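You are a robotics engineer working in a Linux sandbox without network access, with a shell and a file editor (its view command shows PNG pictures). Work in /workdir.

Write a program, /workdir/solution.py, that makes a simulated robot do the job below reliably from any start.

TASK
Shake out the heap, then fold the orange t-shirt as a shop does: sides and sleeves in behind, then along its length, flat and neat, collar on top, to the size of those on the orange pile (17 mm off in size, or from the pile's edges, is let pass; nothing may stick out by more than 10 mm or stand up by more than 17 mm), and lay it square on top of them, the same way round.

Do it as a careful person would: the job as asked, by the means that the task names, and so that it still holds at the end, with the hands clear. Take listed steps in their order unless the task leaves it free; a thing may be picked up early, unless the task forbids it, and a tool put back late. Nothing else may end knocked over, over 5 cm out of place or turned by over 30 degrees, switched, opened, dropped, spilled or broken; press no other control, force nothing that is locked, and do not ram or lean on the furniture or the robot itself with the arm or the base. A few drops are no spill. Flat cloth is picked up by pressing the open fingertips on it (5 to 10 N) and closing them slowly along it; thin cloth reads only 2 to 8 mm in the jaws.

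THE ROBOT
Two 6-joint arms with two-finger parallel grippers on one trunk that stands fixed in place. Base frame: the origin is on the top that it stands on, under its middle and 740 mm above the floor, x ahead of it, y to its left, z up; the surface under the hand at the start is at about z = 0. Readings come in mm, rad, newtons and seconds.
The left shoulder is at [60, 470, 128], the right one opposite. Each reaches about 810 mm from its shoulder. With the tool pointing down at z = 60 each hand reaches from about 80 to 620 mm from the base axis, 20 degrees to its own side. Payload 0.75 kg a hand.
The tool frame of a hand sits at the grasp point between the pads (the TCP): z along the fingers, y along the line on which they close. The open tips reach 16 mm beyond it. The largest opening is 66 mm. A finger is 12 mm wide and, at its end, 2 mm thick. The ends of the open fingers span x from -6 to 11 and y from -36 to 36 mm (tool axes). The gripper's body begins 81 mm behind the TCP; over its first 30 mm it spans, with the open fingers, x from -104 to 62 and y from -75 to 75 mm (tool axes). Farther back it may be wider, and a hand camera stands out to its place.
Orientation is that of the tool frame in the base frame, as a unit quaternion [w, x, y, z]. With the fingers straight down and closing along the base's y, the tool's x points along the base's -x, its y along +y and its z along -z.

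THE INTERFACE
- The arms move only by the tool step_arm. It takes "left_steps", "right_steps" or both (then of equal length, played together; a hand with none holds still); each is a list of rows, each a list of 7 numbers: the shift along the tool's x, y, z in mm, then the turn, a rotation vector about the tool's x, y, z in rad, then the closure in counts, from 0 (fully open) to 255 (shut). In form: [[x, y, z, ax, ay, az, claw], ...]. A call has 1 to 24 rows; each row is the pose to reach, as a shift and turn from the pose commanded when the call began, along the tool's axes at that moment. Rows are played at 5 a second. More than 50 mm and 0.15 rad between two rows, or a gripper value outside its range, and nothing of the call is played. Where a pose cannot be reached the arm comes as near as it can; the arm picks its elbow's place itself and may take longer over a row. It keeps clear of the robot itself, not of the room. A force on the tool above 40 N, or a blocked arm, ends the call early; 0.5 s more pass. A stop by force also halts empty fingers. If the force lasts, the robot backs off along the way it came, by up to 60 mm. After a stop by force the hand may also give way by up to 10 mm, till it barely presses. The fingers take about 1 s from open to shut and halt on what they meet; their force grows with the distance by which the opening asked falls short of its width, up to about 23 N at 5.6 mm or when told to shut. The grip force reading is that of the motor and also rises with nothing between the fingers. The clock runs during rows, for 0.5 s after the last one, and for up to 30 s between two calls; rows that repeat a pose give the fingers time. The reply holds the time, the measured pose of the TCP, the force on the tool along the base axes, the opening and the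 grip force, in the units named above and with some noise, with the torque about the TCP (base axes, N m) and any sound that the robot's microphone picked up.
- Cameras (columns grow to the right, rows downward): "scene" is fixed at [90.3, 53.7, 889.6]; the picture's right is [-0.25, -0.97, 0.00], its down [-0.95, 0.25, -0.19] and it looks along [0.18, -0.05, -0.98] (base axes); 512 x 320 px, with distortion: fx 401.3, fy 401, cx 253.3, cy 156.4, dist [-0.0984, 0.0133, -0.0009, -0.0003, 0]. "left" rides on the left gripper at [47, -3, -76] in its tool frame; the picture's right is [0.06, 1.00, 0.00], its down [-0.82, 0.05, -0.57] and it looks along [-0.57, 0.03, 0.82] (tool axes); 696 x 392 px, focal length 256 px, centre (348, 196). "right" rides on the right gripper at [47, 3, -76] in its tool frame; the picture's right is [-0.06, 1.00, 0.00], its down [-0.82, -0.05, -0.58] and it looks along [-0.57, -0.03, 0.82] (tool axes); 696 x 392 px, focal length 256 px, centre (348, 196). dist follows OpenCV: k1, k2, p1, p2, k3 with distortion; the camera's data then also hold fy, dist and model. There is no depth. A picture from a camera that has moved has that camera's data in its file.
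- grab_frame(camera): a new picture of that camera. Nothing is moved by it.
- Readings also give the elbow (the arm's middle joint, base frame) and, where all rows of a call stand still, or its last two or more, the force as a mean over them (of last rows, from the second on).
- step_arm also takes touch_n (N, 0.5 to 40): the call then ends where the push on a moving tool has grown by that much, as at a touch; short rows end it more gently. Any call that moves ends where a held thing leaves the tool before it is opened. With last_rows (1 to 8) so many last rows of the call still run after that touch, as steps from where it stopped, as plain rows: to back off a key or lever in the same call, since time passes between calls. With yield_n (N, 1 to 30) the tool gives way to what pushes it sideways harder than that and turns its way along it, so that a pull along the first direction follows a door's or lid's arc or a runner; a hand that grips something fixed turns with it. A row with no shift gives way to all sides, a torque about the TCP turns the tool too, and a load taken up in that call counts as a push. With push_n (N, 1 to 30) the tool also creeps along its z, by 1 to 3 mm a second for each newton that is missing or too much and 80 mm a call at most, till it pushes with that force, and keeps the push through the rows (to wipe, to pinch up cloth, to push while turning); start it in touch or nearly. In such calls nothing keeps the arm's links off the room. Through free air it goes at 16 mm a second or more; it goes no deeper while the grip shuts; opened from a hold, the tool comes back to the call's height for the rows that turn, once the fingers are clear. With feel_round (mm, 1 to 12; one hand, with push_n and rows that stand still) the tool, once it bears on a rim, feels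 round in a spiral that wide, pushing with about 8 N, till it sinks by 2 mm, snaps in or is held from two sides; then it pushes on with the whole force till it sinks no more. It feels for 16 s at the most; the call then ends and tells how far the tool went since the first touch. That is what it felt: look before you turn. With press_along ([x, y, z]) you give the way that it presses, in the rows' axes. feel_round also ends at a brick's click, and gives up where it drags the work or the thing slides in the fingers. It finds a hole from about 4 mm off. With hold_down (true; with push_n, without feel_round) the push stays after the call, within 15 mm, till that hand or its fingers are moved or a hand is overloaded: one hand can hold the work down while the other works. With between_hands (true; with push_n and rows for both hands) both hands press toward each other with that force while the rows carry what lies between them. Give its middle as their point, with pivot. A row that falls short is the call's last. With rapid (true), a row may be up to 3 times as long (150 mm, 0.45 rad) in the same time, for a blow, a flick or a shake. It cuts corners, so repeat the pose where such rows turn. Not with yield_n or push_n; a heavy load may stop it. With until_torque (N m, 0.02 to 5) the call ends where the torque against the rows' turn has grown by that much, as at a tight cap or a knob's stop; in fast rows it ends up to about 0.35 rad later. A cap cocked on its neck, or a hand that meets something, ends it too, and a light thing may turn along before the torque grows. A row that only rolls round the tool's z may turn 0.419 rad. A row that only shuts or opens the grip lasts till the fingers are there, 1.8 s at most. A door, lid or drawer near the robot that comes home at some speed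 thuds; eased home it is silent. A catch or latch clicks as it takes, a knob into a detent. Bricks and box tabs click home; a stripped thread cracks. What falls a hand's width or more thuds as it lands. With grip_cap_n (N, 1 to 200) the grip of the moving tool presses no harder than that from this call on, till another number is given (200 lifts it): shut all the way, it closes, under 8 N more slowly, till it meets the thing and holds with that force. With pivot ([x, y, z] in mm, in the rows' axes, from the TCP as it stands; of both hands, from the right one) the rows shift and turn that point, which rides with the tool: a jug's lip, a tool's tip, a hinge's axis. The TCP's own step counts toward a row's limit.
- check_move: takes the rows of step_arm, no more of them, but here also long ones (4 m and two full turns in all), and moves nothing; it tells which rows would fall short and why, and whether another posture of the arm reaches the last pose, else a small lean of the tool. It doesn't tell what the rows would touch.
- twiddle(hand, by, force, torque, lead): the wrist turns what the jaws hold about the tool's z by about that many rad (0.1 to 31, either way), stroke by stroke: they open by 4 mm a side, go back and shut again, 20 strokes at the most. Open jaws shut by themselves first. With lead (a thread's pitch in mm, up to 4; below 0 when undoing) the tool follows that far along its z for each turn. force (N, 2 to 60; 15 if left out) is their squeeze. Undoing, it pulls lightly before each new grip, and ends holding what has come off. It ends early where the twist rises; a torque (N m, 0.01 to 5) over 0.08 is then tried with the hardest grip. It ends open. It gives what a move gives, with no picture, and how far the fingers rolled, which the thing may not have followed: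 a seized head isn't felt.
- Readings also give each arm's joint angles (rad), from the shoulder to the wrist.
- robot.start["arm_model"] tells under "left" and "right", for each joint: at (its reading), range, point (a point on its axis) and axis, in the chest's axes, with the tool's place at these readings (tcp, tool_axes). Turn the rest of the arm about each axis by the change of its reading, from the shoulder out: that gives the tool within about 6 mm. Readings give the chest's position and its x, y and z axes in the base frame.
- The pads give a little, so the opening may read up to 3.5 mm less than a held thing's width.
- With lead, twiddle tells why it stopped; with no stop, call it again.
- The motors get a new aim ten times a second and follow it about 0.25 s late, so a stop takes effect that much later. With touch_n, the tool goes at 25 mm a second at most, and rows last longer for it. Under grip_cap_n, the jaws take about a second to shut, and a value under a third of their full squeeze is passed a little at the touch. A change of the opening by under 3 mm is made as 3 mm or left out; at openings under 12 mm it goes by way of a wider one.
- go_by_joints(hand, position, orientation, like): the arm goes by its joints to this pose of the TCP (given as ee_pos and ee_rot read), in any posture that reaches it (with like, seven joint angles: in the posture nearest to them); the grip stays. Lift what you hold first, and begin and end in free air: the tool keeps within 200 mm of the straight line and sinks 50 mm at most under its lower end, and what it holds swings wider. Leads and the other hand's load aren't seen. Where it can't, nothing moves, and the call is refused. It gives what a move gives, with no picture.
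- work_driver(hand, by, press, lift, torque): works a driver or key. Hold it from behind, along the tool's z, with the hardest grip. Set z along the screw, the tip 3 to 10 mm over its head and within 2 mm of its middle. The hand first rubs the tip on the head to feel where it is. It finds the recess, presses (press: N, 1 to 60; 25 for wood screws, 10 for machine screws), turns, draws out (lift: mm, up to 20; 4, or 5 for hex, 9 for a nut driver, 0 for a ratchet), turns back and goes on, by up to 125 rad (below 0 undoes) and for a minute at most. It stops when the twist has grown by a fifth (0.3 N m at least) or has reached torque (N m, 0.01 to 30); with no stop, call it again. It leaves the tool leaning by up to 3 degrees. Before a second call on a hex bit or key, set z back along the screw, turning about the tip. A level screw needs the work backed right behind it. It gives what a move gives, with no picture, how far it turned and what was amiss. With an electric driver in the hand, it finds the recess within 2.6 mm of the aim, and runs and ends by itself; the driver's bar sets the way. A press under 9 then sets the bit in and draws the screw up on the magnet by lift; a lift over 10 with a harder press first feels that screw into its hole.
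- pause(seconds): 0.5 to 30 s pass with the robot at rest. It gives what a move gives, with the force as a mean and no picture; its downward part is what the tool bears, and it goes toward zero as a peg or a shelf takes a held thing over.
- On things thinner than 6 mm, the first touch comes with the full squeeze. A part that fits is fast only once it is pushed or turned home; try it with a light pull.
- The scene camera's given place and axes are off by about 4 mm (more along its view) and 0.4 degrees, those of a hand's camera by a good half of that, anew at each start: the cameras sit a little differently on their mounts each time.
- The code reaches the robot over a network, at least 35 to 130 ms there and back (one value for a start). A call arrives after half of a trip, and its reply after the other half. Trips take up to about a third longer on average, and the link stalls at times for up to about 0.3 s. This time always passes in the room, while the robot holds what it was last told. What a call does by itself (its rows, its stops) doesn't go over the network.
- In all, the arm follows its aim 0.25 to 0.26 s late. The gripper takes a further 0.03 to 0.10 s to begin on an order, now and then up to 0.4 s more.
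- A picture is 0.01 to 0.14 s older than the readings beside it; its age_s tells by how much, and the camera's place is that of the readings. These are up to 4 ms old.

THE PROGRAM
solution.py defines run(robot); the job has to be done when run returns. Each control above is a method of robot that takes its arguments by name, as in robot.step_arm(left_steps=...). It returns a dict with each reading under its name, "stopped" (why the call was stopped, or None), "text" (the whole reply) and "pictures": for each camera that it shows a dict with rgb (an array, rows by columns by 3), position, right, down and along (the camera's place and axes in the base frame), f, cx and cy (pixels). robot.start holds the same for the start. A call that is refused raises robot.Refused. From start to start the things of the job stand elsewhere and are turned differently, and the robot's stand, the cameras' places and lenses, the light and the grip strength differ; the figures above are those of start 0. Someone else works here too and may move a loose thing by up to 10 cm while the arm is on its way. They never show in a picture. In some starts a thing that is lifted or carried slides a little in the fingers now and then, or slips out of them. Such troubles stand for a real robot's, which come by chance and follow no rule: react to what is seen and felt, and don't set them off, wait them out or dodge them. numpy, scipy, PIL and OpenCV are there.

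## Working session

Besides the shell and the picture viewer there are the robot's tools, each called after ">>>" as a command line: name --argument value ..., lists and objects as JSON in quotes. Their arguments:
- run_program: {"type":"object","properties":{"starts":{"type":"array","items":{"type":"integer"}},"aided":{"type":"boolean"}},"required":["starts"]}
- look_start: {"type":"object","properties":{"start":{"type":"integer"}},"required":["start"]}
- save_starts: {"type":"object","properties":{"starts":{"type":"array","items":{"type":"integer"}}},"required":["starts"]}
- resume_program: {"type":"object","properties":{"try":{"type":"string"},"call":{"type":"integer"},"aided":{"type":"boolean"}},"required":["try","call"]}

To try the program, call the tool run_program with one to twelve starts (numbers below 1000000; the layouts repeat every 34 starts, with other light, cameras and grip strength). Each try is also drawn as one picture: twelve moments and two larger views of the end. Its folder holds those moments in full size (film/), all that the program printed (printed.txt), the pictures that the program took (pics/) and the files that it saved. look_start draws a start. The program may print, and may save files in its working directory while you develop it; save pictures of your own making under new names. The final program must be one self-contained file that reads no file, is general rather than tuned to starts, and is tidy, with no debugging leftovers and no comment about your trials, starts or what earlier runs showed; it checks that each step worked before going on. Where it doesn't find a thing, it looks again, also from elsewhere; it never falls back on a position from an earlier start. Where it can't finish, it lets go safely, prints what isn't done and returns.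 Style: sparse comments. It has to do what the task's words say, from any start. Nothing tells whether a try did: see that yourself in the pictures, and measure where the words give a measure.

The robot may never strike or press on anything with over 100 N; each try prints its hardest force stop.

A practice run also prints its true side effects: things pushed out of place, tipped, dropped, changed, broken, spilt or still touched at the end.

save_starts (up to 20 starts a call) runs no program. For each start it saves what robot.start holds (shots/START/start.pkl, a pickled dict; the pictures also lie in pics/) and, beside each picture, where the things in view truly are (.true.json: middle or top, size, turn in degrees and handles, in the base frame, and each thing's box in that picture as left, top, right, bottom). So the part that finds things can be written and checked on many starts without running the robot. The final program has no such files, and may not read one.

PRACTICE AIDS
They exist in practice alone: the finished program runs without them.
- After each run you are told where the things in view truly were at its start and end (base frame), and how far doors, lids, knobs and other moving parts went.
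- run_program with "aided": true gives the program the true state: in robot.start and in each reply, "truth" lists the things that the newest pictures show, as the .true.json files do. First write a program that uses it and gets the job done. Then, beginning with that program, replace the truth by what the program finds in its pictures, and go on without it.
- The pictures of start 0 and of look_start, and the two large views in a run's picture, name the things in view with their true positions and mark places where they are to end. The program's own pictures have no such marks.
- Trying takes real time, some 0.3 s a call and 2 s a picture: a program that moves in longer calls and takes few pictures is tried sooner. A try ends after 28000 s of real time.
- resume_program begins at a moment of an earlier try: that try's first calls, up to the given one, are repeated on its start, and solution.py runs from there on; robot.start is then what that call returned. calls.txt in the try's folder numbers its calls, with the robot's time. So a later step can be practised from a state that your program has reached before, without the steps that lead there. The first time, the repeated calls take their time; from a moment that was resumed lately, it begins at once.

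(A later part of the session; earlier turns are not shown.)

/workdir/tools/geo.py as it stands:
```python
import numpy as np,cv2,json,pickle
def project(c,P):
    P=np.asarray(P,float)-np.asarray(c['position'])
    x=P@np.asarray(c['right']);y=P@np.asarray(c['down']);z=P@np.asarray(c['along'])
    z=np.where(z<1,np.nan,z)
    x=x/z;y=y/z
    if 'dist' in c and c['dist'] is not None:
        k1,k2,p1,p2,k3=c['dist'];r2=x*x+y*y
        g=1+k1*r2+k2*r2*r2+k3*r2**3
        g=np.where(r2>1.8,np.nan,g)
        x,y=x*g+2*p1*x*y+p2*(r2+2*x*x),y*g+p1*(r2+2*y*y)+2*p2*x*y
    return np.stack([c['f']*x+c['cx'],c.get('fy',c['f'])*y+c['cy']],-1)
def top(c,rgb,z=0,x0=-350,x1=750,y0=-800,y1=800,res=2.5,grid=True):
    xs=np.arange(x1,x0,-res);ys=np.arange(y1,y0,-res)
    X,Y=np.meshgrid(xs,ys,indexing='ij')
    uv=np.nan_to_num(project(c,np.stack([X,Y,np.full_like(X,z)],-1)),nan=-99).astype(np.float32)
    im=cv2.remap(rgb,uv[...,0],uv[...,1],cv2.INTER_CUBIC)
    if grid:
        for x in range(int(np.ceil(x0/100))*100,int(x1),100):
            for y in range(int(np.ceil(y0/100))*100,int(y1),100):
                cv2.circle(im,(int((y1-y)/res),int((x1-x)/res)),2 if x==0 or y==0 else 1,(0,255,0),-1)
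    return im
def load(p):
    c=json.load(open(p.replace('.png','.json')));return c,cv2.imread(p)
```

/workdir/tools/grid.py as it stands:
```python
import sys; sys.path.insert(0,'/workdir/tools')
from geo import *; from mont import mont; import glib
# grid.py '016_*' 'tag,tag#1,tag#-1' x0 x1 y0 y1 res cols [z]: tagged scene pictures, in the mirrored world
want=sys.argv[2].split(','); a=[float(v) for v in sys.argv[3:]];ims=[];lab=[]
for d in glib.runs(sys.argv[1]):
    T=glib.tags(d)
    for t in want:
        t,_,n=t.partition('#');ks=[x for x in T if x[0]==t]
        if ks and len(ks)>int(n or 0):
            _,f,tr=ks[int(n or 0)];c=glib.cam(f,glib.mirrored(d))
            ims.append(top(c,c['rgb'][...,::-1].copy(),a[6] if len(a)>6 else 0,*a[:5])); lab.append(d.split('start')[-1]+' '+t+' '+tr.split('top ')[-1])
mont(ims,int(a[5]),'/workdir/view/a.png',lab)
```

View /workdir/view/a.png

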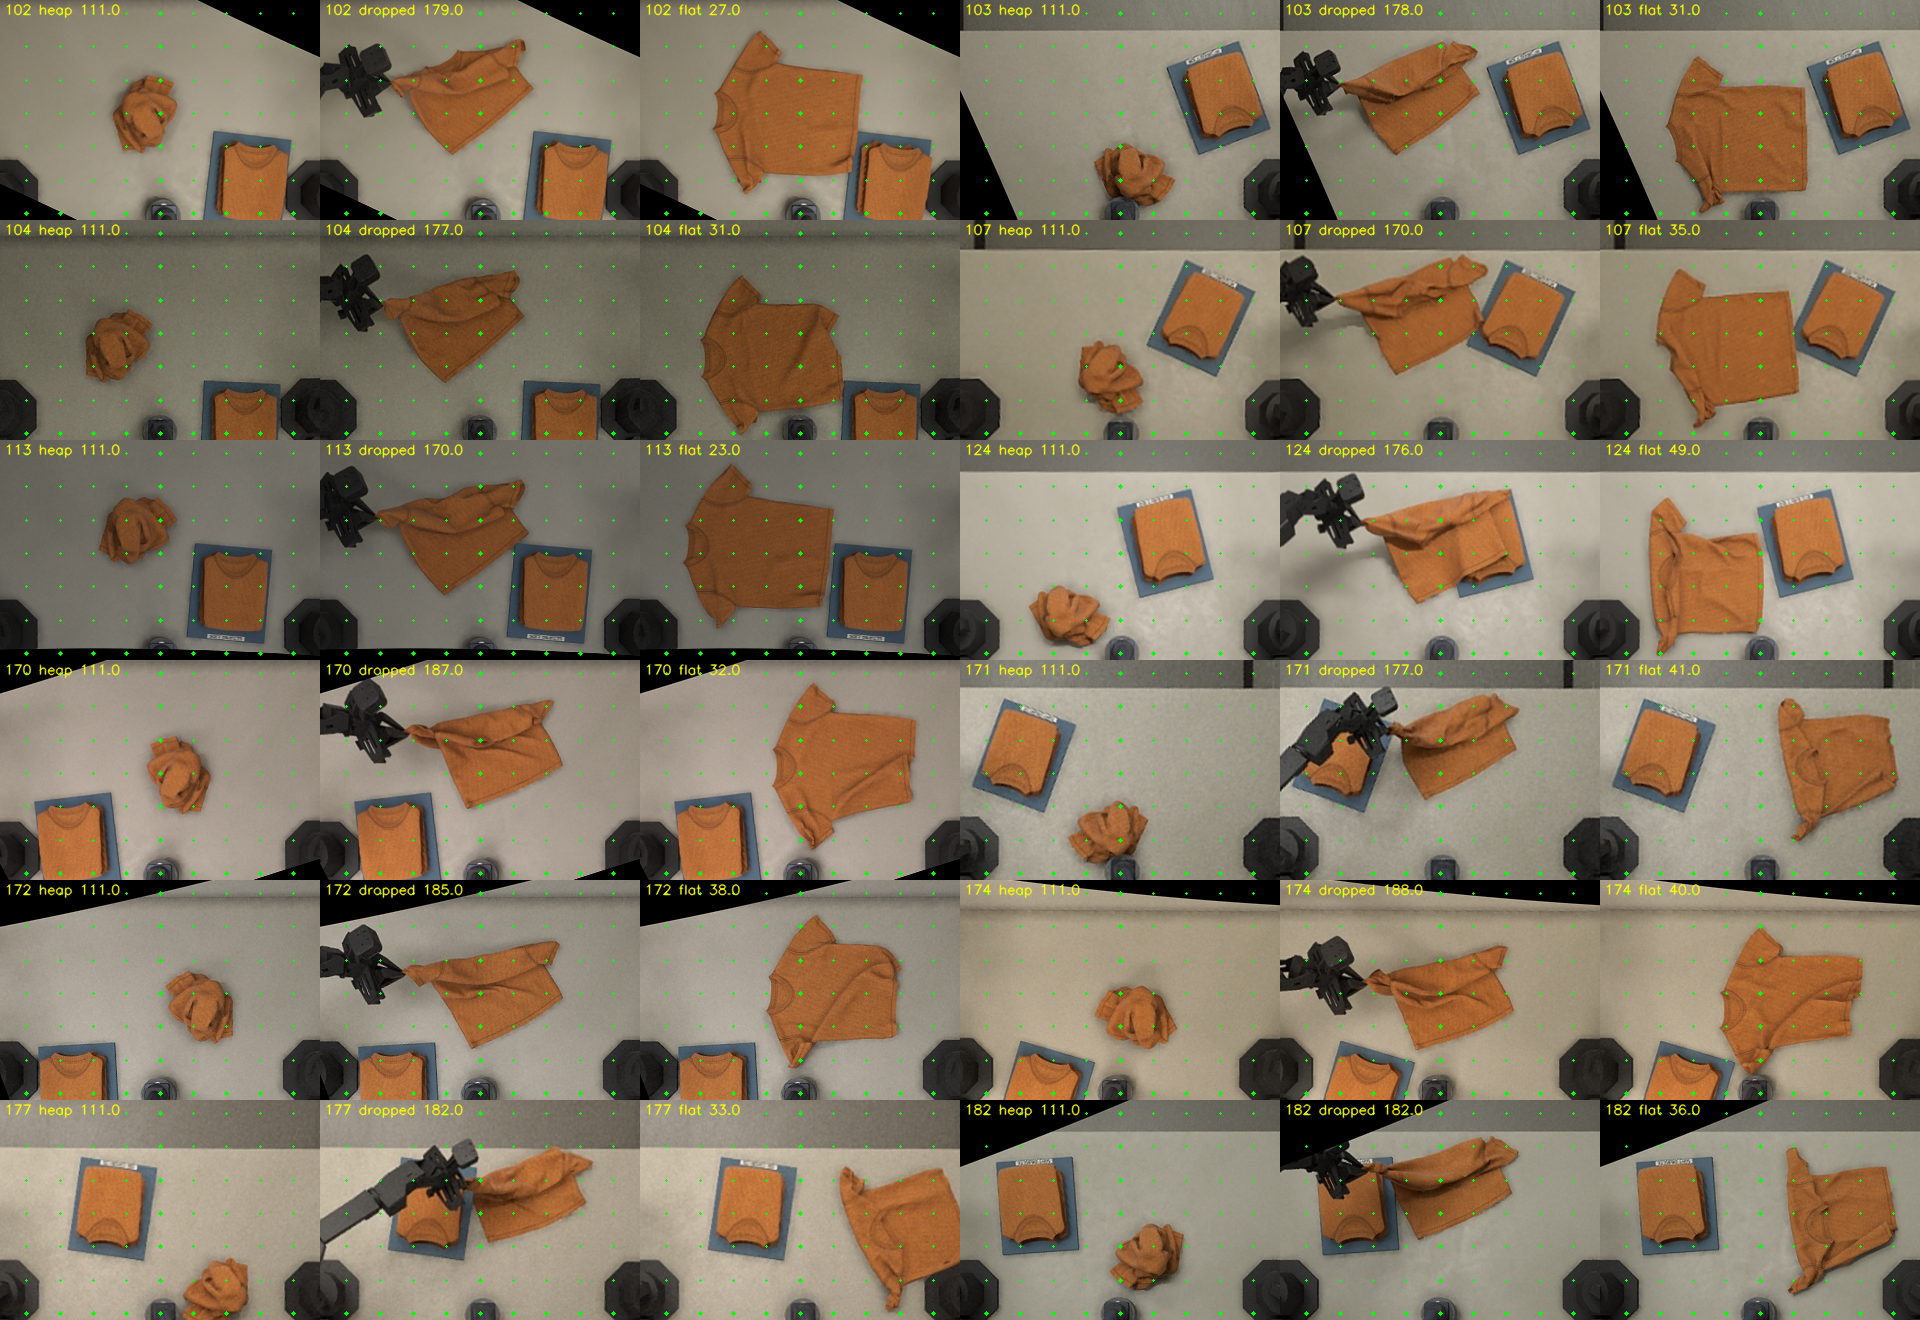

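```bash
cd /workdir; python3 tools/grid.py '024_*' 'flat#0,flat#1,flat#2' -20 640 -560 200 2.6 7; for d in runs/024_start{205,206,208,209,211,212,214,221,229,232}; do echo $d; grep -E '^fit|^respread|TROUBLE|GRIP|!' $d/log.txt | tail -n +4 | cut -c1-150 | tr '\n' ';' | cut -c1-900; echo; done
```

```text
runs/024_start205
fit 0.5 [ 356. -301.] 0.37;respread 307;GRIP left op 4.0 in 12 side 4;GRIP right op 2.5 in 14 side -3;fit 0.69 [ 314. -321.] 0.14;respread 419;    ! left hand out of reach, approached as far as the arm can: row 11 (row 11: joint 2 at its end (1 is at the shoulder); short by 0.0 mm and 0.0 rad;GRIP left op 0.0 in 1 side 2;GRIP right op 2.5 in 13 side -1;GRIP left op 0.0 in 10 side -1;GRIP left op 0.0 in 17 side 3;TROUBLE the fingers did not get the cloth;

runs/024_start206
fit 0.59 [ 301. -283.] -0.05;respread 388;    ! stops so far: 1, the hardest at 40 N;    ! stopped in row 1 (right hand): the force on the tool passed its limit at 40 N (the readings are from after the stop); the commanded pose is now ;    ! stops so far: 1, the hardest at 40 N;    ! stops so far: 1, the hardest at 40 N;    ! stops so far: 1, the hardest at 40 N;GRIP left op 2.0 in 1 side 16;GRIP right op 2.2 in 18 side -4;    ! stops so far: 1, the hardest at 40 N;    ! stops so far: 1, the hardest at 40 N;    ! stops so far: 1, the hardest at 40 N;    ! stops so far: 1, the hardest at 40 N;    ! stops so far: 1, the hardest at 40 N;    ! stops so far: 1, the hardest at 40 N;    ! stops so far: 1, the hardest at 40 N;fit 0.5 [ 277. -251.] 0.19;respread 358;    ! stops so far: 1, the hardest at 40 N;    ! stops so far: 1, the hardest at 40 N;    ! stops so far: 1, the hardest at 40 N;GRI

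runs/024_start208
fit 0.54 [ 254. -278.] 0.09;respread 320;GRIP left op 2.2 in 11 side 2;GRIP right op 3.3 in 15 side -1;fit 0.45 [ 293. -364.] 0.33;respread 437;TROUBLE the shirt's side is not to be seen;

runs/024_start209
fit 0.48 [ 364. -368.] 0.34;respread 280;    ! stops so far: 1, the hardest at 40 N;    ! stopped in row 4 (left hand): the force on the tool passed its limit at 40 N (the readings are from after the stop); the commanded pose is now t;    ! stops so far: 1, the hardest at 40 N;    ! stops so far: 1, the hardest at 40 N;GRIP left op 0.0 in 17 side -8;GRIP right op 0.0 in 14 side 2;    ! stops so far: 1, the hardest at 40 N;    ! stops so far: 2, the hardest at 40 N;    ! stopped in row 7 (left hand): the force on the tool passed its limit at 40 N (the readings are from after the stop); the commanded pose is now t;    ! stops so far: 2, the hardest at 40 N;    ! stops so far: 2, the hardest at 40 N;GRIP left op 0.0 in 13 side 7;GRIP right op 1.5 in 14 side -1;    ! stops so far: 2, the hardest at 40 N;    ! stops so far: 2, the hardest at 40 N;    ! stops so far: 2, the hardest at 40 N;GRI

runs/024_start211
fit 0.45 [ 308. -441.] 0.5;respread 285;GRIP left op 2.3 in 11 side 3;GRIP right op 3.9 in 14 side 2;fit 0.63 [ 289. -491.] 0.21;respread 374;    ! left hand out of reach, approached as far as the arm can: row 5 (row 5: joint 2 at its end (1 is at the shoulder); short by 0.0 mm and 0.0 rad);GRIP left op 0.0 in 7 side -4;GRIP right op 2.8 in 16 side -2;GRIP left op 3.5 in 13 side 9;fit 0.58 [ 331. -529.] 0.49;respread 467;TROUBLE the shirt does not come to lie flat;

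runs/024_start212
fit 0.58 [ 228. -239.] -0.1;respread 362;    ! stops so far: 1, the hardest at 40 N;    ! stopped in row 1 (right hand): the force on the tool passed its limit at 40 N (the readings are from after the stop); the commanded pose is now ;    ! stops so far: 1, the hardest at 40 N;    ! stops so far: 1, the hardest at 40 N;    ! stops so far: 1, the hardest at 40 N;GRIP left op 0.0 in 25 side 11;GRIP right op 2.6 in 16 side -5;    ! stops so far: 2, the hardest at 49 N;    ! stopped in row 3 (right hand): the force on the tool passed its limit at 49 N (the readings are from after the stop); the commanded pose is now ;    ! stops so far: 3, the hardest at 49 N;    ! stopped in row 1 (right hand): the force on the tool passed its limit at 46 N (the readings are from after the stop); the commanded pose is now ;    ! stops so far: 4, the hardest at 49 N;    ! stopped in row 3 (right hand): the f

runs/024_start214
fit 0.53 [ 393. -377.] 0.36;respread 440;TROUBLE the shirt's side is not to be seen;    ! stopped in row 9 (left hand): the held thing left the tool; the commanded pose is now the measured one;GRIP left op 4.8 in 20 side -2;GRIP right op 2.7 in 17 side 1;GRIP right op 1.8 in 14 side 1;fit 0.41 [ 211. -310.] -0.38;respread 375;TROUBLE the shirt's side is not to be seen;

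runs/024_start221
fit 0.49 [ 384. -307.] 0.03;respread 321;    ! right hand out of reach, approached as far as the arm can: row 8 (row 8: joint 2 at its end (1 is at the shoulder); short by 0.0 mm and 0.0 rad);GRIP left op 0.0 in 13 side 3;GRIP right op 2.2 in 14 side -3;GRIP left op 0.0 in 14 side 10;GRIP left op 1.9 in 21 side 11;fit 0.63 [ 335. -338.] -0.05;respread 412;GRIP left op 0.0 in 13 side -9;GRIP right op 2.2 in 14 side -2;    ! right hand out of reach, approached as far as the arm can: row 3 (row 3: joint 2 at its end (1 is at the shoulder); short by 1.0 mm and 0.052 ra;    ! right hand out of reach, approached as far as the arm can: row 5 (row 5: joint 2 at its end (1 is at the shoulder); short by 2.0 mm and 0.07 rad;GRIP left op 0.0 in 19 side 9;    ! right hand out of reach, approached as far as the arm can: row 18 (row 18: joint 2 at its end (1 is at the shoulder); short by 1.0 mm and 0.0

runs/024_start229
fit 0.62 [ 244. -233.] -0.07;respread 344;GRIP left op 5.0 in 8 side 15;GRIP right op 2.2 in 15 side -2;fit 0.5 [ 243. -274.] 0.06;respread 436;TROUBLE the shirt's side is not to be seen;

runs/024_start232
fit 0.58 [ 311. -243.] 0.15;respread 297;GRIP left op 2.6 in 11 side 4;GRIP right op 2.9 in 16 side -1;fit 0.65 [ 284. -255.] -0.11;respread 363;GRIP left op 0.0 in 11 side 2;GRIP right op 2.0 in 17 side -1;GRIP left op 2.0 in 9 side 6;fit 0.5 [ 281. -216.] 0.19;respread 325;TROUBLE the shirt does not come to lie flat;
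```

View /workdir/view/a.png

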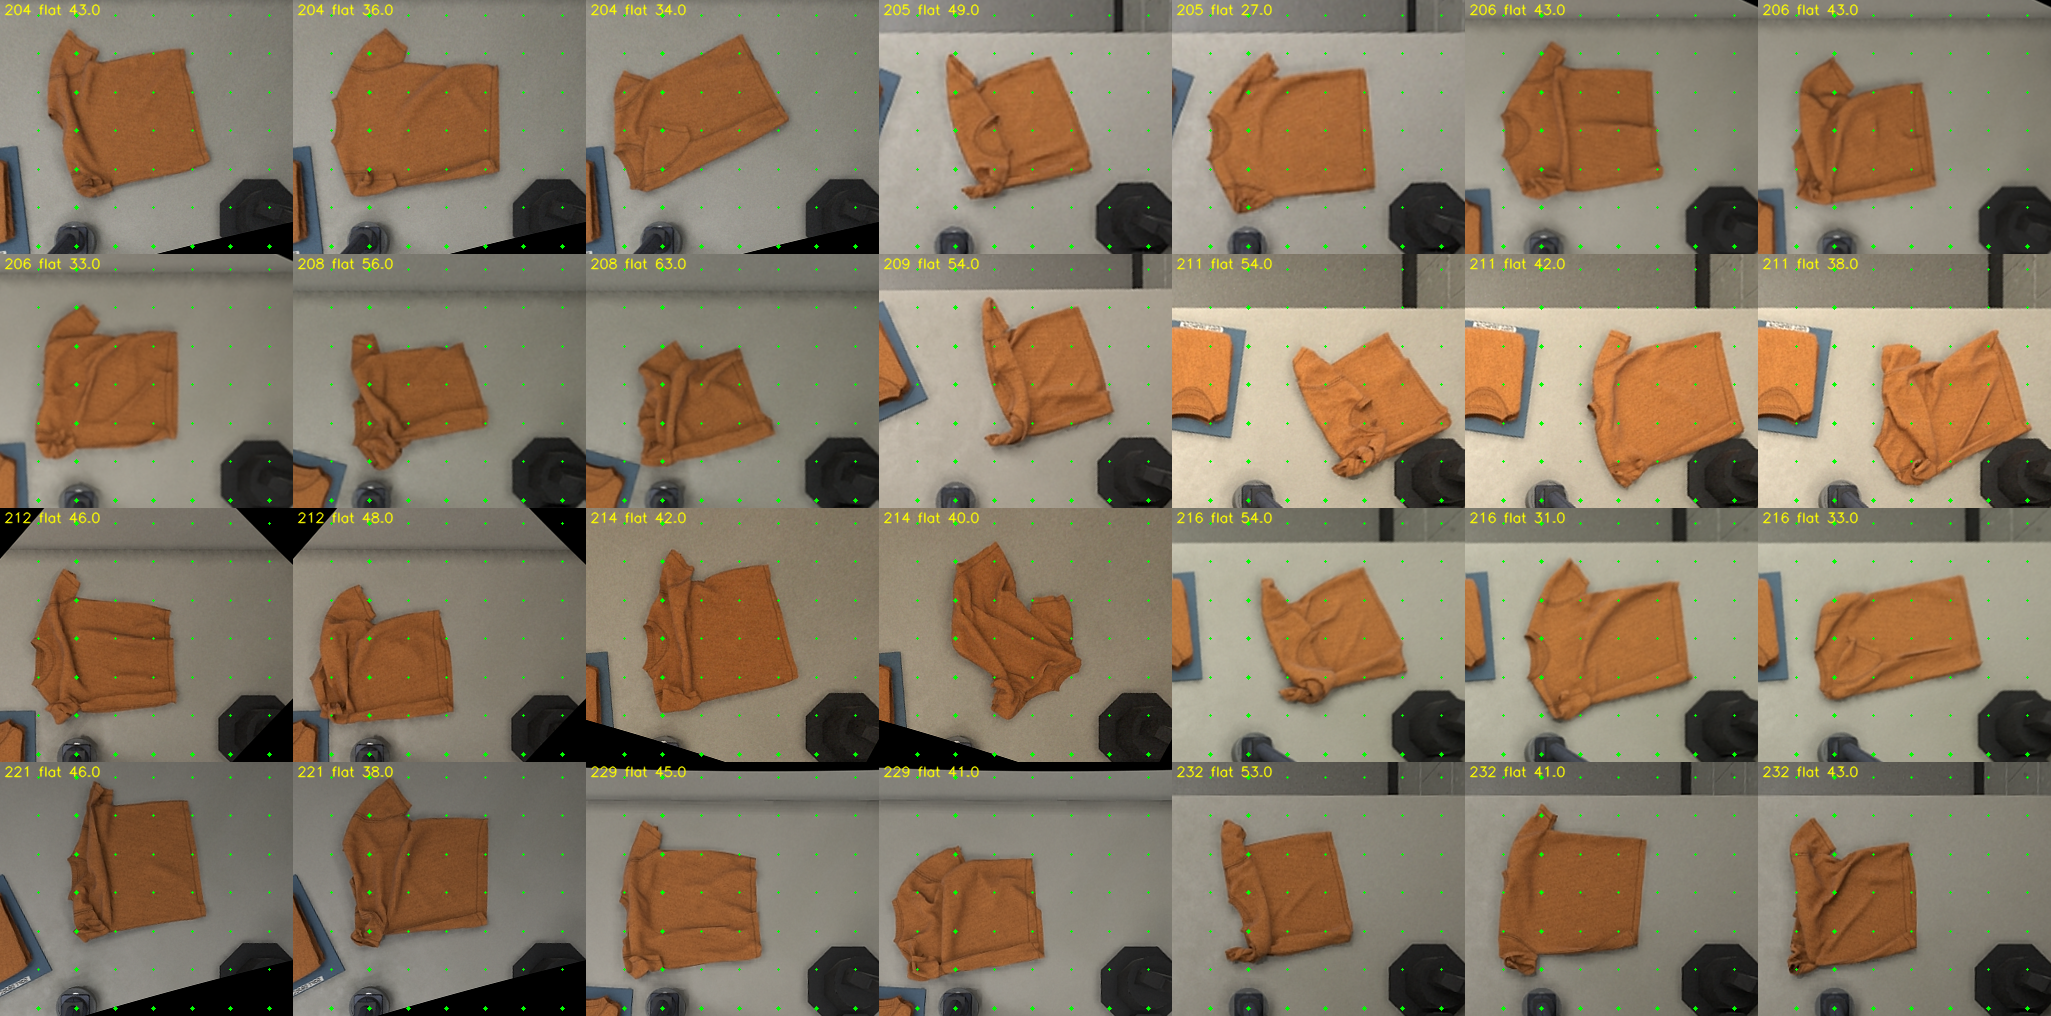

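```bash
cd /workdir; python3 tools/grid.py '022_*' 'flat#0,flat#1,flat#2,strip,stack' -20 640 -560 260 2.8 7; grep -A14 '^line' runs/024_start204/log.txt | grep -v '^    [at]' | cut -c1-200; grep -E '^fit|^line|^neckline|TROUBLE|place|^room' runs/022_*/log.txt | sed 's/runs.022_start//; s/.log.txt//' | cut -c1-60 | awk -F: '{a[$1]=a[$1] ";" $2} END{for(k in a) print k, a[k]}' | sort | sed 's/  */ /g' | cut -c1-520
```

```text
line [[2.0, 100.0], [408.0, 94.0], [430.0, 57.0]] length 405
    strain 0
[t=110.1 r=721] 19r  | l [401,61,24] e[3,-1,4] op 50.2 F[2,-2,4] | r [402,-315,24] e[1,2,6] op 50.2 F[1,0,4]
[t=114.6 r=751] 17r ['push_n'] | l [404,64,13] e[1,-5,-11] op 3.6 F[-3,2,6] | r [403,-322,13] e[1,5,-10] op 4.3 F[1,1,7]
[t=115.6 r=760] 2r  | l [404,62,40] e[-5,3,-22] op 3.6 F[0,1,-4] | r [403,-320,40] e[-8,1,-7] op 4.3 F[-1,0,-4]
GRIP right op 4.3 in 17 side 0
GRIP left op 3.6 in 19 side -2
    stretch 384 -0.4
[t=116.5 r=769] 1r  | l [404,67,40] e[-3,0,-16] op 3.6 F[8,-10,0] | r [403,-325,40] e[-6,2,-5] op 4.3 F[2,2,-4]
--
line [[3.0, 92.0], [417.0, 79.0], [439.0, 43.0]] length 414
    strain 0
[t=138.0 r=857] 17r  | l [283,116,24] e[4,-2,6] op 50.2 F[1,-2,3] | r [478,-219,24] e[-1,0,12] op 50.2 F[3,1,3]
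[t=143.1 r=888] 17r ['push_n'] | l [276,120,13] e[2,-6,-11] op 3.6 F[0,-1,6] | r [478,-221,13] e[-1,3,-10] op 4.3 F[-4,-2,7]
[t=144.6 r=897] 2r  | l [277,118,40] e[-1,4,-9] op 3.6 F[-1,1,-5] | r [477,-219,40] e[-9,-2,-17] op 2.6 F[-1,0,-6]
GRIP right op 2.6 in 17 side -1
GRIP left op 3.6 in 17 side -3
    stretch 393 -0.5
[t=145.6 r=903] 1r  | l [275,122,40] e[1,0,-5] op 3.6 F[5,-8,-1] | r [479,-224,40] e[-10,0,-16] op 2.6 F[-1,0,-4]
170 ;room 636.0 True mirrored True; place [ 201. -150.] 0.35 cost 1; place [ 374. -276.] 0.1 cost 16; place [ 320. -318.] 0.23 cost 50;fit 0.8 [ 315. -339.] -0.06;neckline 0.0523;line -55 collar 121 length 394;fit 0.82 [ 295. -322.] 0.14;neckline 0.0
171 ;room 556.0 False mirrored False; place [ 215. -150.] 0.35 cost 0; place [ 392. -340.] 0.23 cost 25; place [ 270. -318.] 0.1 cost 51;fit 0.61 [ 326. -393.] 0.07;neckline 0.0015;line -55 collar 76 length 328;fit 0.53 [ 284. -316.] 0.19;TROUBLE the shirt does not lie spread out
172 ;room 586.0 True mirrored True; place [ 151. -150.] 0.35 cost 5; place [ 342. -240.] 0.1 cost 16; place [ 320. -300.] 0.23 cost 51;fit 0.6 [ 287. -344.] -0.04;neckline 0.0698;line -55 collar 134 length 346;fit 0.75 [ 328. -309.] 0.2;neckline 0.0
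173 ;room 742.0 True mirrored True; place [ 215. -150.] 0.35 cost 0; place [ 392. -358.] 0.23 cost 24; place [ 420. -350.] 0.3 cost 60;fit 0.71 [ 324. -422.] 0.12;neckline 0.0284;line -60 collar 108 length 379;fit 0.77 [ 400. -362.] 0.33;neckline 0.0
174 ;room 546.0 True mirrored True; place [ 115. -150.] 0.35 cost 8; place [ 342. -240.] 0.1 cost 28; place [ 270. -318.] 0.1 cost 64;fit 0.77 [ 261. -309.] 0.01;neckline 0.0437;line -64 collar 112 length 395;fit 0.75 [ 260. -308.] 0.12;neckline 0.0
177 ;room 496.0 False mirrored False; place [ 183. -250.] 0.35 cost 9; place [ 360. -422.] 0.44 cost 84; place [ 320. -450.] 0.23 cost 74;fit 0.63 [ 296. -475.] 0.3;neckline 0.0046;line -55 collar 73 length 320;TROUBLE an arm did not get where it should
180 ;room 748.0 True mirrored True; place [ 215. -150.] 0.35 cost 0; place [ 374. -290.] 0.1 cost 15; place [ 406. -282.] 0.44 cost 49;fit 0.73 [ 334. -344.] -0.04;neckline 0.0284;line -55 collar 128 length 381;fit 0.92 [ 417. -282.] 0.43;neckline 0.0
182 ;room 546.0 False mirrored False; place [ 215. -150.] 0.35 cost 1; place [ 374. -340.] 0.23 cost 31; place [ 334. -350.] 0.23 cost 54;fit 0.61 [ 288. -401.] 0.1;neckline 0.0;line -55 collar 77 length 307;fit 0.62 [ 325. -341.] 0.39;neckline 0.0;line -53 collar 101 length 307;fit 0.78 [ 324. -360.] 0.24;neckline 0.0291;line -55 collar 71 length 408;fit 0.81 [ 328. -332.] 0.5;neckline 0.0
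191 ;room 558.0 False mirrored False; place [ 215. -150.] 0.35 cost 0; place [ 328. -226.] 0.1 cost 16; place [ 270. -318.] 0.1 cost 51;fit 0.65 [ 291. -269.] -0.02;neckline 0.0;line -55 collar 71 length 318;fit 0.57 [ 276. -310.] 0.18;neckline 0.1197;TROUBLE the shirt's end is not to be seen
195 ;room 546.0 True mirrored True; place [ 115. -150.] 0.35 cost 8; place [ 228. -208.] -0.23 cost 30; place [ 270. -300.] 0.24 cost 57;fit 0.63 [ 151. -275.] -0.4;neckline 0.0233;line -55 collar 134 length 366;fit 0.81 [ 291. -292.] 0.17;neckline 0.0
198 ;room 546.0 False mirrored False; place [ 215. -150.] 0.35 cost 0; place [ 328. -226.] 0.1 cost 16; place [ 388. -286.] 0.43 cost 47;fit 0.61 [ 274. -282.] 0.02;neckline 0.0;line -55 collar 72 length 312;fit 0.61 [ 372. -300.] 0.56;neckline 0.1539;TROUBLE the shirt's end is not to be seen
202 ;room 560.0 False mirrored False; place [ 201. -218.] 0.35 cost 6; place [ 360. -422.] 0.3 cost 61; place [ 338. -436.] 0.23 cost 71;fit 0.63 [ 320. -476.] 0.17;neckline 0.0;line -55 collar 74 length 337;fit 0.63 [ 303. -417.] 0.17;neckline 0.0;line -55 collar 78 length 344;fit 0.71 [ 358. -481.] 0.14;neckline 0.0;TROUBLE the fingers did not get the cloth
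```

View /workdir/view/a.png

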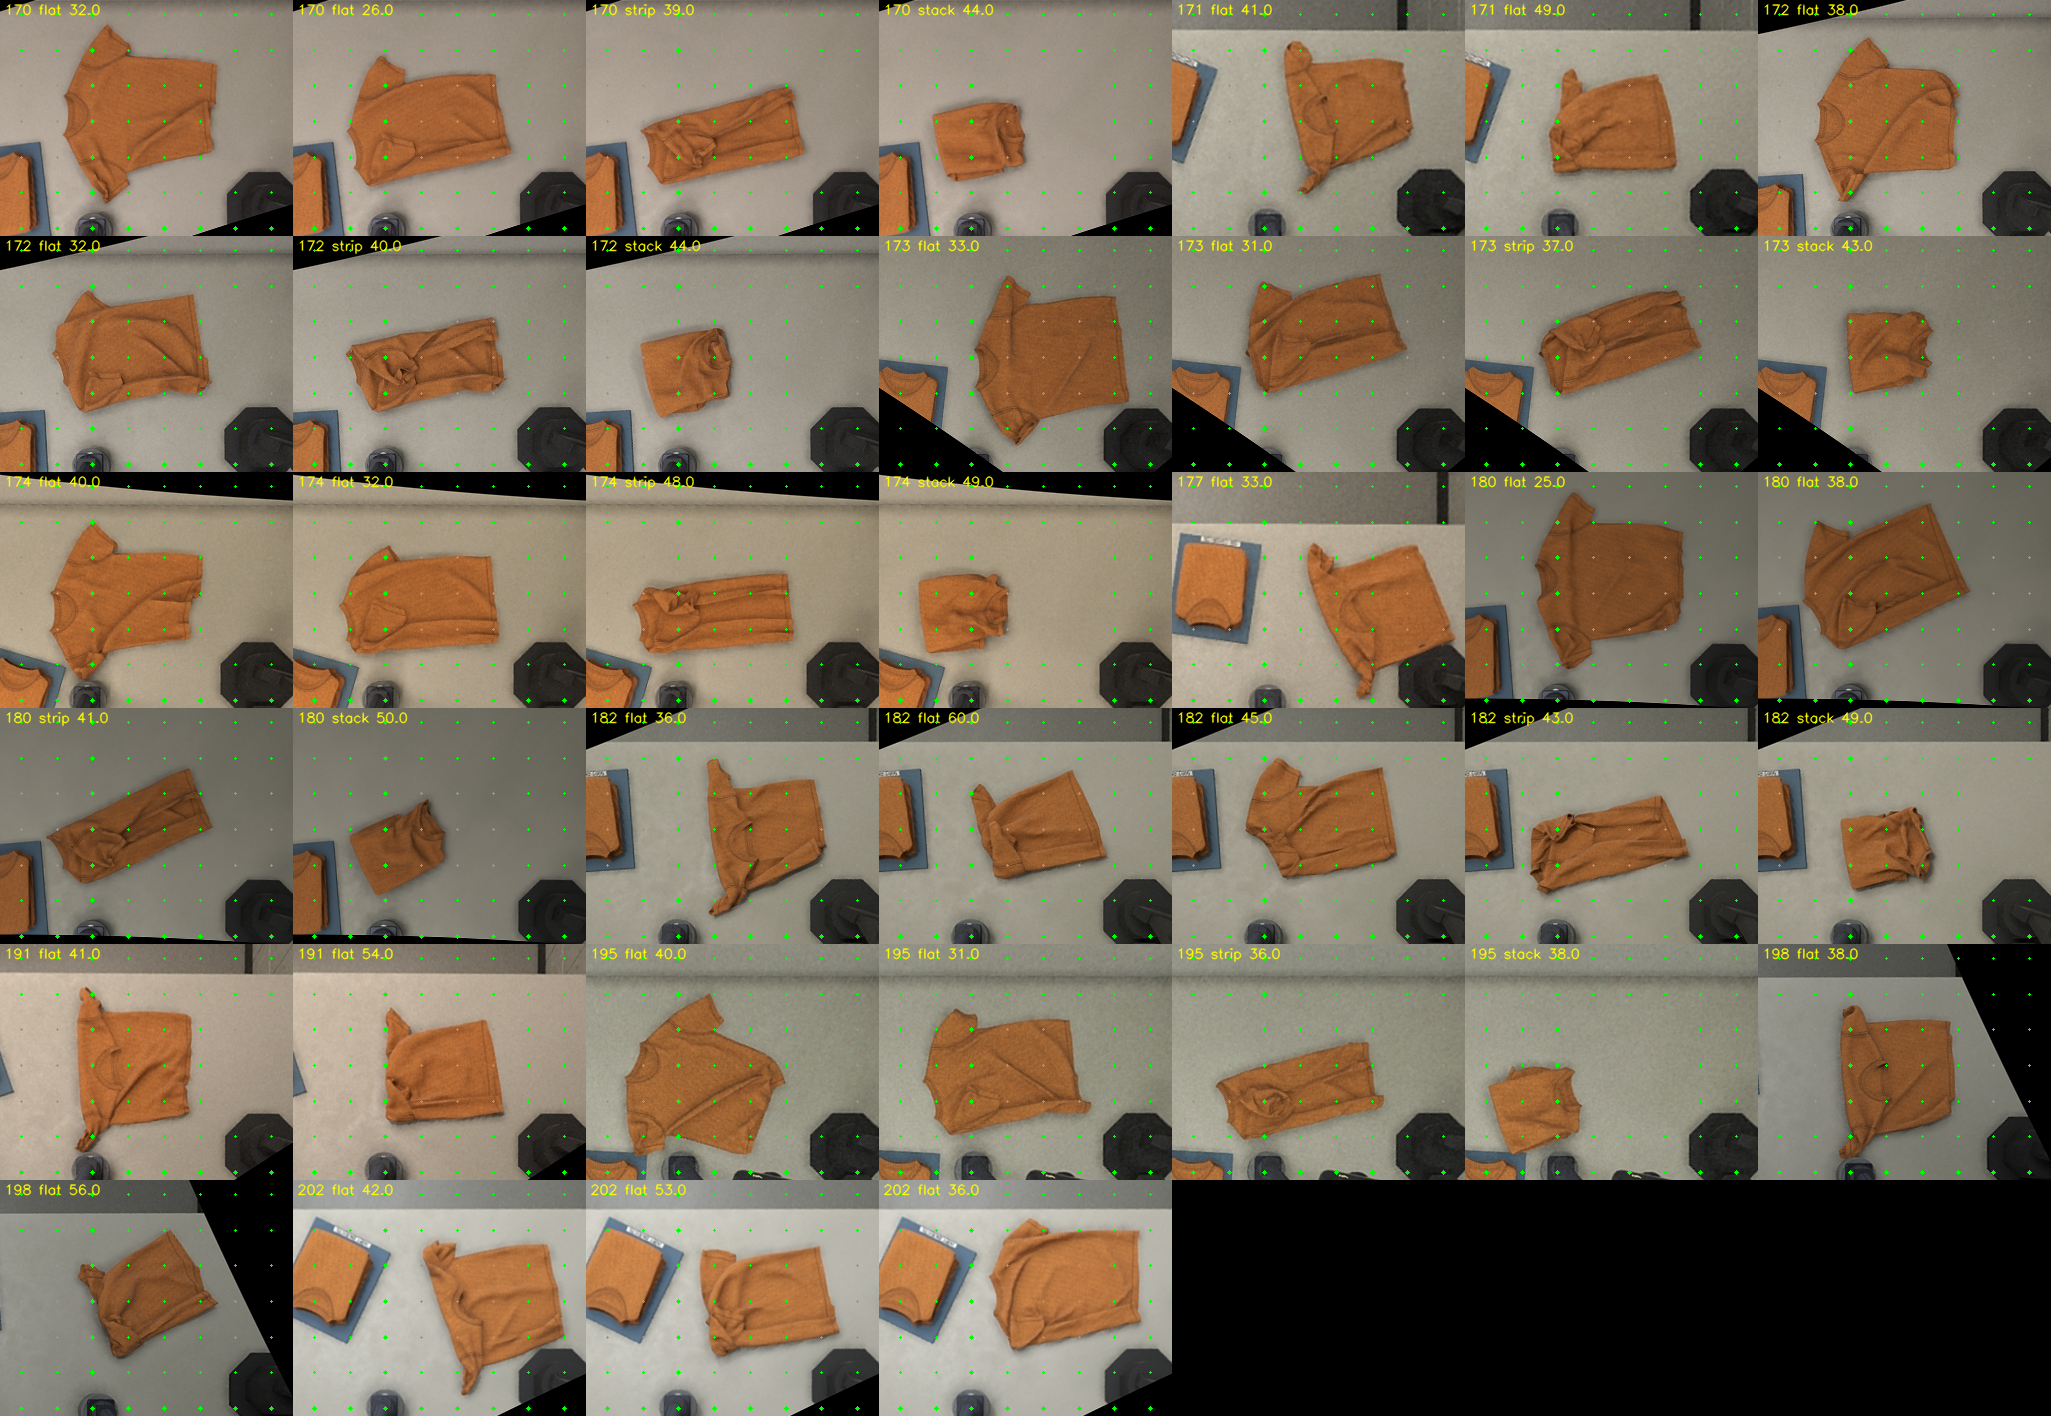

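```bash
cd /workdir; for d in 022_start173 020_start102; do echo $d; awk '/== dropped/{p=1} p{print} /== flat/{n++; if(n==2) exit}' runs/$d/log.txt | grep -v '^    [as]' | cut -c1-170; done; grep sight runs/024_start204/log.txt; sed -n '/def plan(self)/,/def third_costs/p' src/g_batch3/f_job.py
```

```text
022_start173
== dropped 5
[t=42.8 r=344] 24r  | r [249,44,113] e[-1,-4,8] op 44.5 F[-4,-13,-3]
    truth [[360,-237,3],[232,53,8],[361,159,156],[517,-191,13],[439,31,2]] open 0.45 top 176.0
[t=44.0 r=358] 3r  | r [249,44,27] e[-1,-3,13] op 44.5 F[1,2,3]
    truth [[360,-237,3],[232,53,8],[361,159,156],[517,-191,13],[439,31,2]] open 0.45 top 177.0
[t=48.2 r=414] 17r ['push_n','press_along'] | r [252,54,13] e[0,-1,-15] op 4.8 F[2,1,7]
    truth [[360,-236,4],[249,48,9],[361,159,156],[517,-191,13],[439,31,2]] open 0.45 top 177.0
[t=49.7 r=433] 2r  | r [252,54,40] e[-3,-9,-21] op 2.5 F[-1,-1,-4]
    truth [[360,-236,4],[247,41,30],[362,159,156],[517,-191,13],[439,31,2]] open 0.46 top 176.0
GRIP right op 2.5 in 14 side 1
[t=54.4 r=498] 20r  | l [353,-105,419] e[3,-5,-32] op 4.0 F[3,-2,-3] | r [422,-397,505] e[-5,-7,-4] op 2.5 F[-9,5,-8]
    truth [[396,-496,242],[416,-419,505],[349,-108,381],[414,-311,40],[306,-163,198]] open 0.17 top 515.0
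[t=57.6 r=541] 10r ['rapid'] | l [353,-105,419] e[-3,5,-7] op 4.0 F[-6,10,-8] | r [422,-397,505] e[-8,-8,1] op 2.5 F[-10,6,-9]
    truth [[421,-506,244],[413,-421,510],[344,-99,406],[406,-286,55],[315,-131,220]] open 0.16 top 519.0
[t=63.0 r=595] 24r  | l [278,-74,212] e[2,4,-1] op 3.8 F[-4,14,-7] | r [401,-356,217] e[-2,-4,-4] op 2.5 F[8,-1,1]
    truth [[479,-395,2],[402,-364,225],[275,-67,213],[559,-125,7],[318,-70,2]] open 0.4 top 239.0
[t=65.3 r=616] 9r  | l [97,-129,14] e[5,0,2] op 3.5 F[0,-3,4] | r [253,-391,14] e[0,-1,5] op 2.5 F[1,1,4]
    truth [[475,-396,3],[258,-393,30],[96,-126,15],[524,-101,7],[284,-34,2]] open 0.79 top 43.0
[t=66.9 r=627] 5r  | l [74,-103,24] e[5,2,-19] op 26.0 F[2,-14,2] | r [260,-420,26] e[-6,0,0] op 26.0 F[-3,2,-2]
    truth [[473,-393,3],[217,-421,2],[78,-111,26],[510,-92,7],[271,-19,2]] open 0.87 top 36.0
[t=68.1 r=635] 3r  | l [74,-103,114] e[3,6,-31] op 26.0 F[0,1,-5] | r [260,-420,116] e[-6,-2,-5] op 26.0 F[-1,1,-5]
    truth [[473,-393,2],[187,-427,2],[68,-119,21],[510,-92,7],[272,-18,2]] open 0.89 top 33.0
[t=73.5 r=643] 23r  | l [300,530,250] e[5,3,-11] op 66.0 F[6,1,3] | r [300,-530,250] e[-4,-4,-10] op 65.5 F[1,0,-3]
    truth [[473,-393,2],[187,-427,2],[68,-119,21],[510,-92,7],[272,-18,2]] open 0.89 top 33.0
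== flat 6
fit 0.71 [ 324. -422.] 0.12
neckline 0.0284
line -60 collar 108 length 379
[t=79.1 r=650] 22r  | l [374,-45,24] e[4,0,5] op 50.5 F[1,-2,4] | r [418,-377,24] e[-1,-2,6] op 50.2 F[2,1,3]
    truth [[473,-393,2],[187,-427,2],[68,-119,21],[510,-92,7],[272,-18,2]] open 0.89 top 33.0
[t=83.4 r=685] 17r ['push_n'] | l [373,-39,13] e[2,-5,-8] op 3.5 F[-1,2,8] | r [419,-391,13] e[-1,0,-11] op 5.8 F[0,0,6]
    truth [[451,-404,2],[202,-430,2],[72,-126,6],[507,-74,7],[297,-12,2]] open 0.87 top 26.0
[t=84.9 r=700] 2r  | l [374,-42,40] e[-3,5,-21] op 3.5 F[-3,6,-3] | r [419,-389,40] e[-7,-4,-7] op 3.0 F[1,0,-5]
    truth [[427,-402,2],[202,-430,2],[72,-126,6],[503,-69,7],[294,-9,2]] open 0.86 top 53.0
GRIP right op 3.0 in 17 side 0
GRIP left op 3.5 in 19 side -2
[t=85.8 r=711] 1r  | l [373,-32,40] e[-2,3,-25] op 3.5 F[9,-13,-1] | r [420,-399,40] e[-7,-1,-5] op 3.0 F[2,1,-4]
    truth [[428,-407,2],[202,-430,2],[73,-127,6],[502,-66,8],[292,-4,2]] open 0.87 top 54.0
[t=88.2 r=735] 9r  | l [371,11,400] e[3,-3,-26] op 3.5 F[0,1,-6] | r [480,-342,400] e[-7,-7,2] op 3.0 F[-9,0,-9]
    truth [[486,-355,376],[461,-380,171],[369,-86,61],[409,-54,261],[368,25,282]] open 0.16 top 420.0
[t=89.9 r=747] 5r ['rapid'] | l [371,11,400] e[-4,7,-6] op 3.5 F[-8,8,-10] | r [480,-342,400] e[-5,-7,7] op 3.0 F[-9,0,-10]
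    truth [[492,-351,379],[458,-367,175],[363,-74,80],[400,-48,281],[360,33,302]] open 0.15 top 425.0
[t=93.9 r=781] 17r  | l [233,-5,26] e[4,-1,2] op 3.5 F[0,-2,3] | r [342,-358,26] e[-2,-1,7] op 3.0 F[3,2,1]
    truth [[377,-357,13],[504,-313,2],[496,14,5],[363,-29,19],[293,43,18]] open 0.65 top 52.0
[t=94.9 r=789] 2r  | l [214,-9,7] e[5,0,2] op 3.5 F[0,-2,3] | r [330,-362,2] e[-1,-3,10] op 3.0 F[0,0,4]
    truth [[374,-361,4],[503,-314,2],[496,14,5],[350,-30,19],[279,39,23]] open 0.67 top 32.0
[t=96.8 r=802] 5r  | l [209,26,20] e[4,-1,-10] op 33.8 F[2,-12,0] | r [346,-394,15] e[-9,-3,3] op 34.0 F[-3,1,-2]
    truth [[376,-364,5],[503,-314,2],[496,14,5],[351,-30,17],[282,41,15]] open 0.68 top 31.0
[t=97.9 r=807] 3r  | l [209,26,110] e[2,6,-22] op 34.0 F[0,1,-5] | r [346,-394,105] e[-6,-4,-3] op 34.0 F[0,1,-4]
    truth [[376,-364,5],[503,-314,2],[496,14,5],[351,-30,17],[282,41,15]] open 0.68 top 31.0
[t=102.1 r=810] 17r  | l [300,530,250] e[2,2,-18] op 66.0 F[0,-1,-5] | r [300,-530,250] e[-6,-4,2] op 65.5 F[-4,2,-5]
    truth [[376,-364,5],[503,-314,2],[496,14,5],[351,-30,17],[282,41,15]] open 0.68 top 31.0
== flat 7
020_start102
== dropped 5
[t=42.6 r=534] 23r  | r [199,80,27] e[3,-1,13] op 43.6 F[1,3,4]
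    truth [[177,86,2],[372,-153,9],[516,-115,2],[346,240,154],[452,113,2]] open 0.52 top 179.0
[t=47.0 r=614] 17r ['push_n','press_along'] | r [196,77,13] e[4,2,-13] op 2.2 F[1,4,10]
    truth [[191,91,3],[372,-153,9],[516,-115,2],[346,239,154],[451,114,2]] open 0.52 top 179.0
[t=48.0 r=630] 2r  | r [196,77,40] e[2,-9,-27] op 2.2 F[0,-2,-5]
    truth [[189,79,15],[372,-153,9],[516,-115,2],[346,239,154],[450,114,2]] open 0.51 top 179.0
GRIP right op 2.2 in 16 side 1
[t=51.9 r=717] 16r  | l [334,128,419] e[3,0,-6] op 2.5 F[-2,2,-7] | r [334,-172,505] e[2,-9,-3] op 2.2 F[-7,-2,-11]
    truth [[327,-181,507],[289,-167,228],[346,-81,19],[335,129,404],[343,96,181]] open 0.12 top 512.0
[t=55.3 r=768] 10r ['rapid'] | l [334,128,419] e[-6,2,6] op 2.5 F[-8,6,-12] | r [334,-172,505] e[-1,-9,-2] op 2.2 F[-8,-1,-12]
    truth [[325,-181,508],[277,-215,228],[345,-71,24],[326,130,416],[345,110,190]] open 0.13 top 513.0
[t=60.7 r=855] 24r  | l [189,170,124] e[1,1,5] op 2.5 F[2,-5,2] | r [261,-127,127] e[3,-2,-7] op 2.2 F[4,6,0]
    truth [[257,-126,123],[424,-207,2],[594,76,7],[189,176,121],[380,222,2]] open 0.76 top 149.0
[t=62.3 r=886] 5r  | l [79,163,14] e[4,-1,9] op 2.5 F[0,-2,4] | r [171,-127,14] e[4,1,1] op 2.2 F[2,0,3]
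    truth [[167,-121,18],[410,-178,3],[535,134,7],[82,167,15],[304,251,2]] open 0.89 top 43.0
[t=64.0 r=911] 5r  | l [63,194,24] e[0,0,-2] op 25.6 F[0,-8,-3] | r [171,-158,45] e[2,-1,-8] op 26.3 F[2,8,-2]
    truth [[130,-142,10],[410,-177,2],[535,134,7],[79,168,1],[304,251,2]] open 0.93 top 27.0
[t=65.2 r=917] 3r  | l [63,194,114] e[-2,2,-8] op 25.6 F[1,-1,-5] | r [171,-158,135] e[0,-4,-14] op 26.3 F[0,1,-5]
    truth [[130,-142,10],[410,-177,2],[535,134,7],[79,168,1],[304,251,2]] open 0.93 top 27.0
[t=68.6 r=922] 12r  | l [300,530,250] e[-6,3,0] op 65.9 F[-6,-2,-6] | r [300,-530,250] e[-4,-1,-9] op 65.5 F[-5,3,-4]
    truth [[130,-142,10],[410,-177,2],[535,134,7],[79,168,1],[304,251,2]] open 0.93 top 27.0
== flat 6
fit 0.87 [ 264. -166.] -0.13
neckline 0.0501
line -59 collar 107 length 404
[t=72.9 r=931] 15r  | l [402,207,24] e[1,0,10] op 49.3 F[3,-1,4] | r [362,-166,24] e[4,-1,4] op 50.0 F[3,1,3]
    truth [[130,-142,10],[410,-177,2],[535,134,7],[79,168,1],[304,251,2]] open 0.93 top 27.0
[t=77.6 r=1009] 17r ['push_n'] | l [404,210,13] e[-1,-3,-10] op 6.5 F[-1,0,7] | r [356,-162,13] e[4,3,-11] op 3.2 F[-1,-2,8]
    truth [[130,-142,10],[386,-175,2],[527,155,9],[79,185,2],[326,249,2]] open 0.9 top 27.0
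[t=79.1 r=1039] 2r  | l [403,208,40] e[-8,5,-13] op 3.6 F[-1,1,-6] | r [356,-160,40] e[-4,-4,-14] op 3.2 F[-1,0,-6]
    truth [[130,-142,10],[371,-174,2],[512,161,10],[79,185,3],[325,250,2]] open 0.87 top 44.0
GRIP right op 3.2 in 18 side 1
GRIP left op 3.6 in 18 side -1
[t=80.1 r=1059] 1r  | l [404,213,40] e[-7,1,-11] op 3.6 F[2,-2,-4] | r [356,-165,40] e[0,-1,-10] op 3.2 F[7,7,-2]
    truth [[130,-142,10],[370,-175,2],[511,159,10],[80,185,4],[327,251,2]] open 0.86 top 46.0
[t=82.5 r=1112] 9r  | l [350,296,400] e[-4,2,5] op 3.6 F[-7,1,-10] | r [350,-85,400] e[0,-6,-1] op 3.2 F[-6,-7,-10]
    truth [[367,-78,163],[362,-95,381],[368,239,290],[311,238,85],[335,325,329]] open 0.15 top 425.0
[t=84.2 r=1138] 5r ['rapid'] | l [350,296,400] e[-1,4,5] op 3.6 F[-8,1,-11] | r [350,-85,400] e[-4,-6,1] op 3.2 F[-6,-7,-11]
    truth [[364,-77,165],[359,-95,383],[366,239,291],[314,237,86],[348,326,328]] open 0.14 top 427.0
[t=88.9 r=1224] 20r  | l [213,321,26] e[2,-1,8] op 3.2 F[1,0,3] | r [213,-60,26] e[4,0,6] op 3.2 F[1,2,2]
    truth [[434,-55,2],[237,-66,21],[336,276,13],[509,255,1],[281,353,2]] open 0.73 top 48.0
[t=89.9 r=1252] 2r  | l [196,322,1] e[2,-2,7] op 3.2 F[0,-1,4] | r [194,-60,3] e[5,1,7] op 3.2 F[1,2,3]
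    truth [[424,-59,2],[219,-66,7],[324,277,15],[506,260,1],[272,355,2]] open 0.75 top 24.0
[t=91.6 r=1273] 5r  | l [199,357,12] e[-3,2,3] op 33.8 F[-5,5,0] | r [199,-95,16] e[1,-1,-5] op 33.8 F[0,8,-2]
    truth [[423,-58,2],[227,-65,7],[325,277,14],[506,260,1],[276,358,2]] open 0.76 top 25.0
[t=92.8 r=1277] 3r  | l [199,357,102] e[-5,5,-3] op 33.8 F[0,-1,-5] | r [199,-95,106] e[1,-6,-10] op 33.8 F[0,-1,-5]
    truth [[423,-58,2],[227,-65,7],[325,277,14],[506,260,1],[276,358,2]] open 0.76 top 25.0
[t=96.1 r=1281] 12r  | l [300,530,250] e[-5,0,2] op 65.9 F[-5,-2,-6] | r [300,-530,250] e[-2,0,-5] op 65.5 F[-5,2,-5]
    truth [[423,-58,2],[227,-65,7],[325,277,14],[506,260,1],[276,358,2]] open 0.76 top 25.0
== flat 7
    sight left [  9. 316.  70.] [  9. -11.]
    sight right [ 24. 180.  70.] [-5.  3.]
    def plan(self):
        """Chooses where the shirt is laid down after each of its three hangs."""
        def across(lean, *tips):
            return {h: leanings(vec(*tip), swung(tool(-SIDE[h] * math.pi / 2, 0.3), X, lean)) for h, tip in zip(HANDS, tips)}

        far_half = [HEM, CUFF, SEAM, COLLAR, ARMPIT, NAPE, (CUFF + SEAM) / 2, (SEAM + COLLAR) / 2, vec(280, 0)]
        line = line_sites(vec(91, 0), vec(91, 412), Y)
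        self.shaken_at = self.room.place(lambda F: self.cost(
            F, [(105, 20), (160, 90), (40, 90), (0, -10), (230, 160)], across(0, (248, 230, 160), (248, -230, 160)),
            {"right": Site(vec(60, 95), heading(0.34), 1)}) + 0.15 * self.cost(F, [(-176, 140), (-200, 250)]), vec(215, -150), 0.35)
        self.spread_at = self.room.place(lambda F: self.cost(
            F, far_half + [p * (1, -1) for p in far_half] + [(450, 91), (-40, -143), (350, -255)], line,
            across(0, (-235, 290, 14), (-143, 0, 14)), across(0, (-250, 330, 24), (-143, -30, 24))) + self.cost(
            F, [], across(0.9, (250, 300, 470), (250, 0, 450)), weight=0.2), vec(310, -340), 0.1)
        self.folded_at = self.room.place(lambda F: self.cost(
            F, far_half + [(s, -92) for s in (-30, 100, 330, 415, 450)] + [(450, 75), (450, 0)], flap_sites(vec(154, 17), CUFF[::-1], X),
            across(0.4, (-92, 430, 12), (-92, -15, 12))) + self.cost(
            F, [], across(0.6, (245, 400, 350), (245, 15, 350)), line, weight=0.2) + self.third_costs(F, (190, 260)).min((0, 1)),
            vec(270, -350), 0.1)

    def third_costs(self, F, drags):
```

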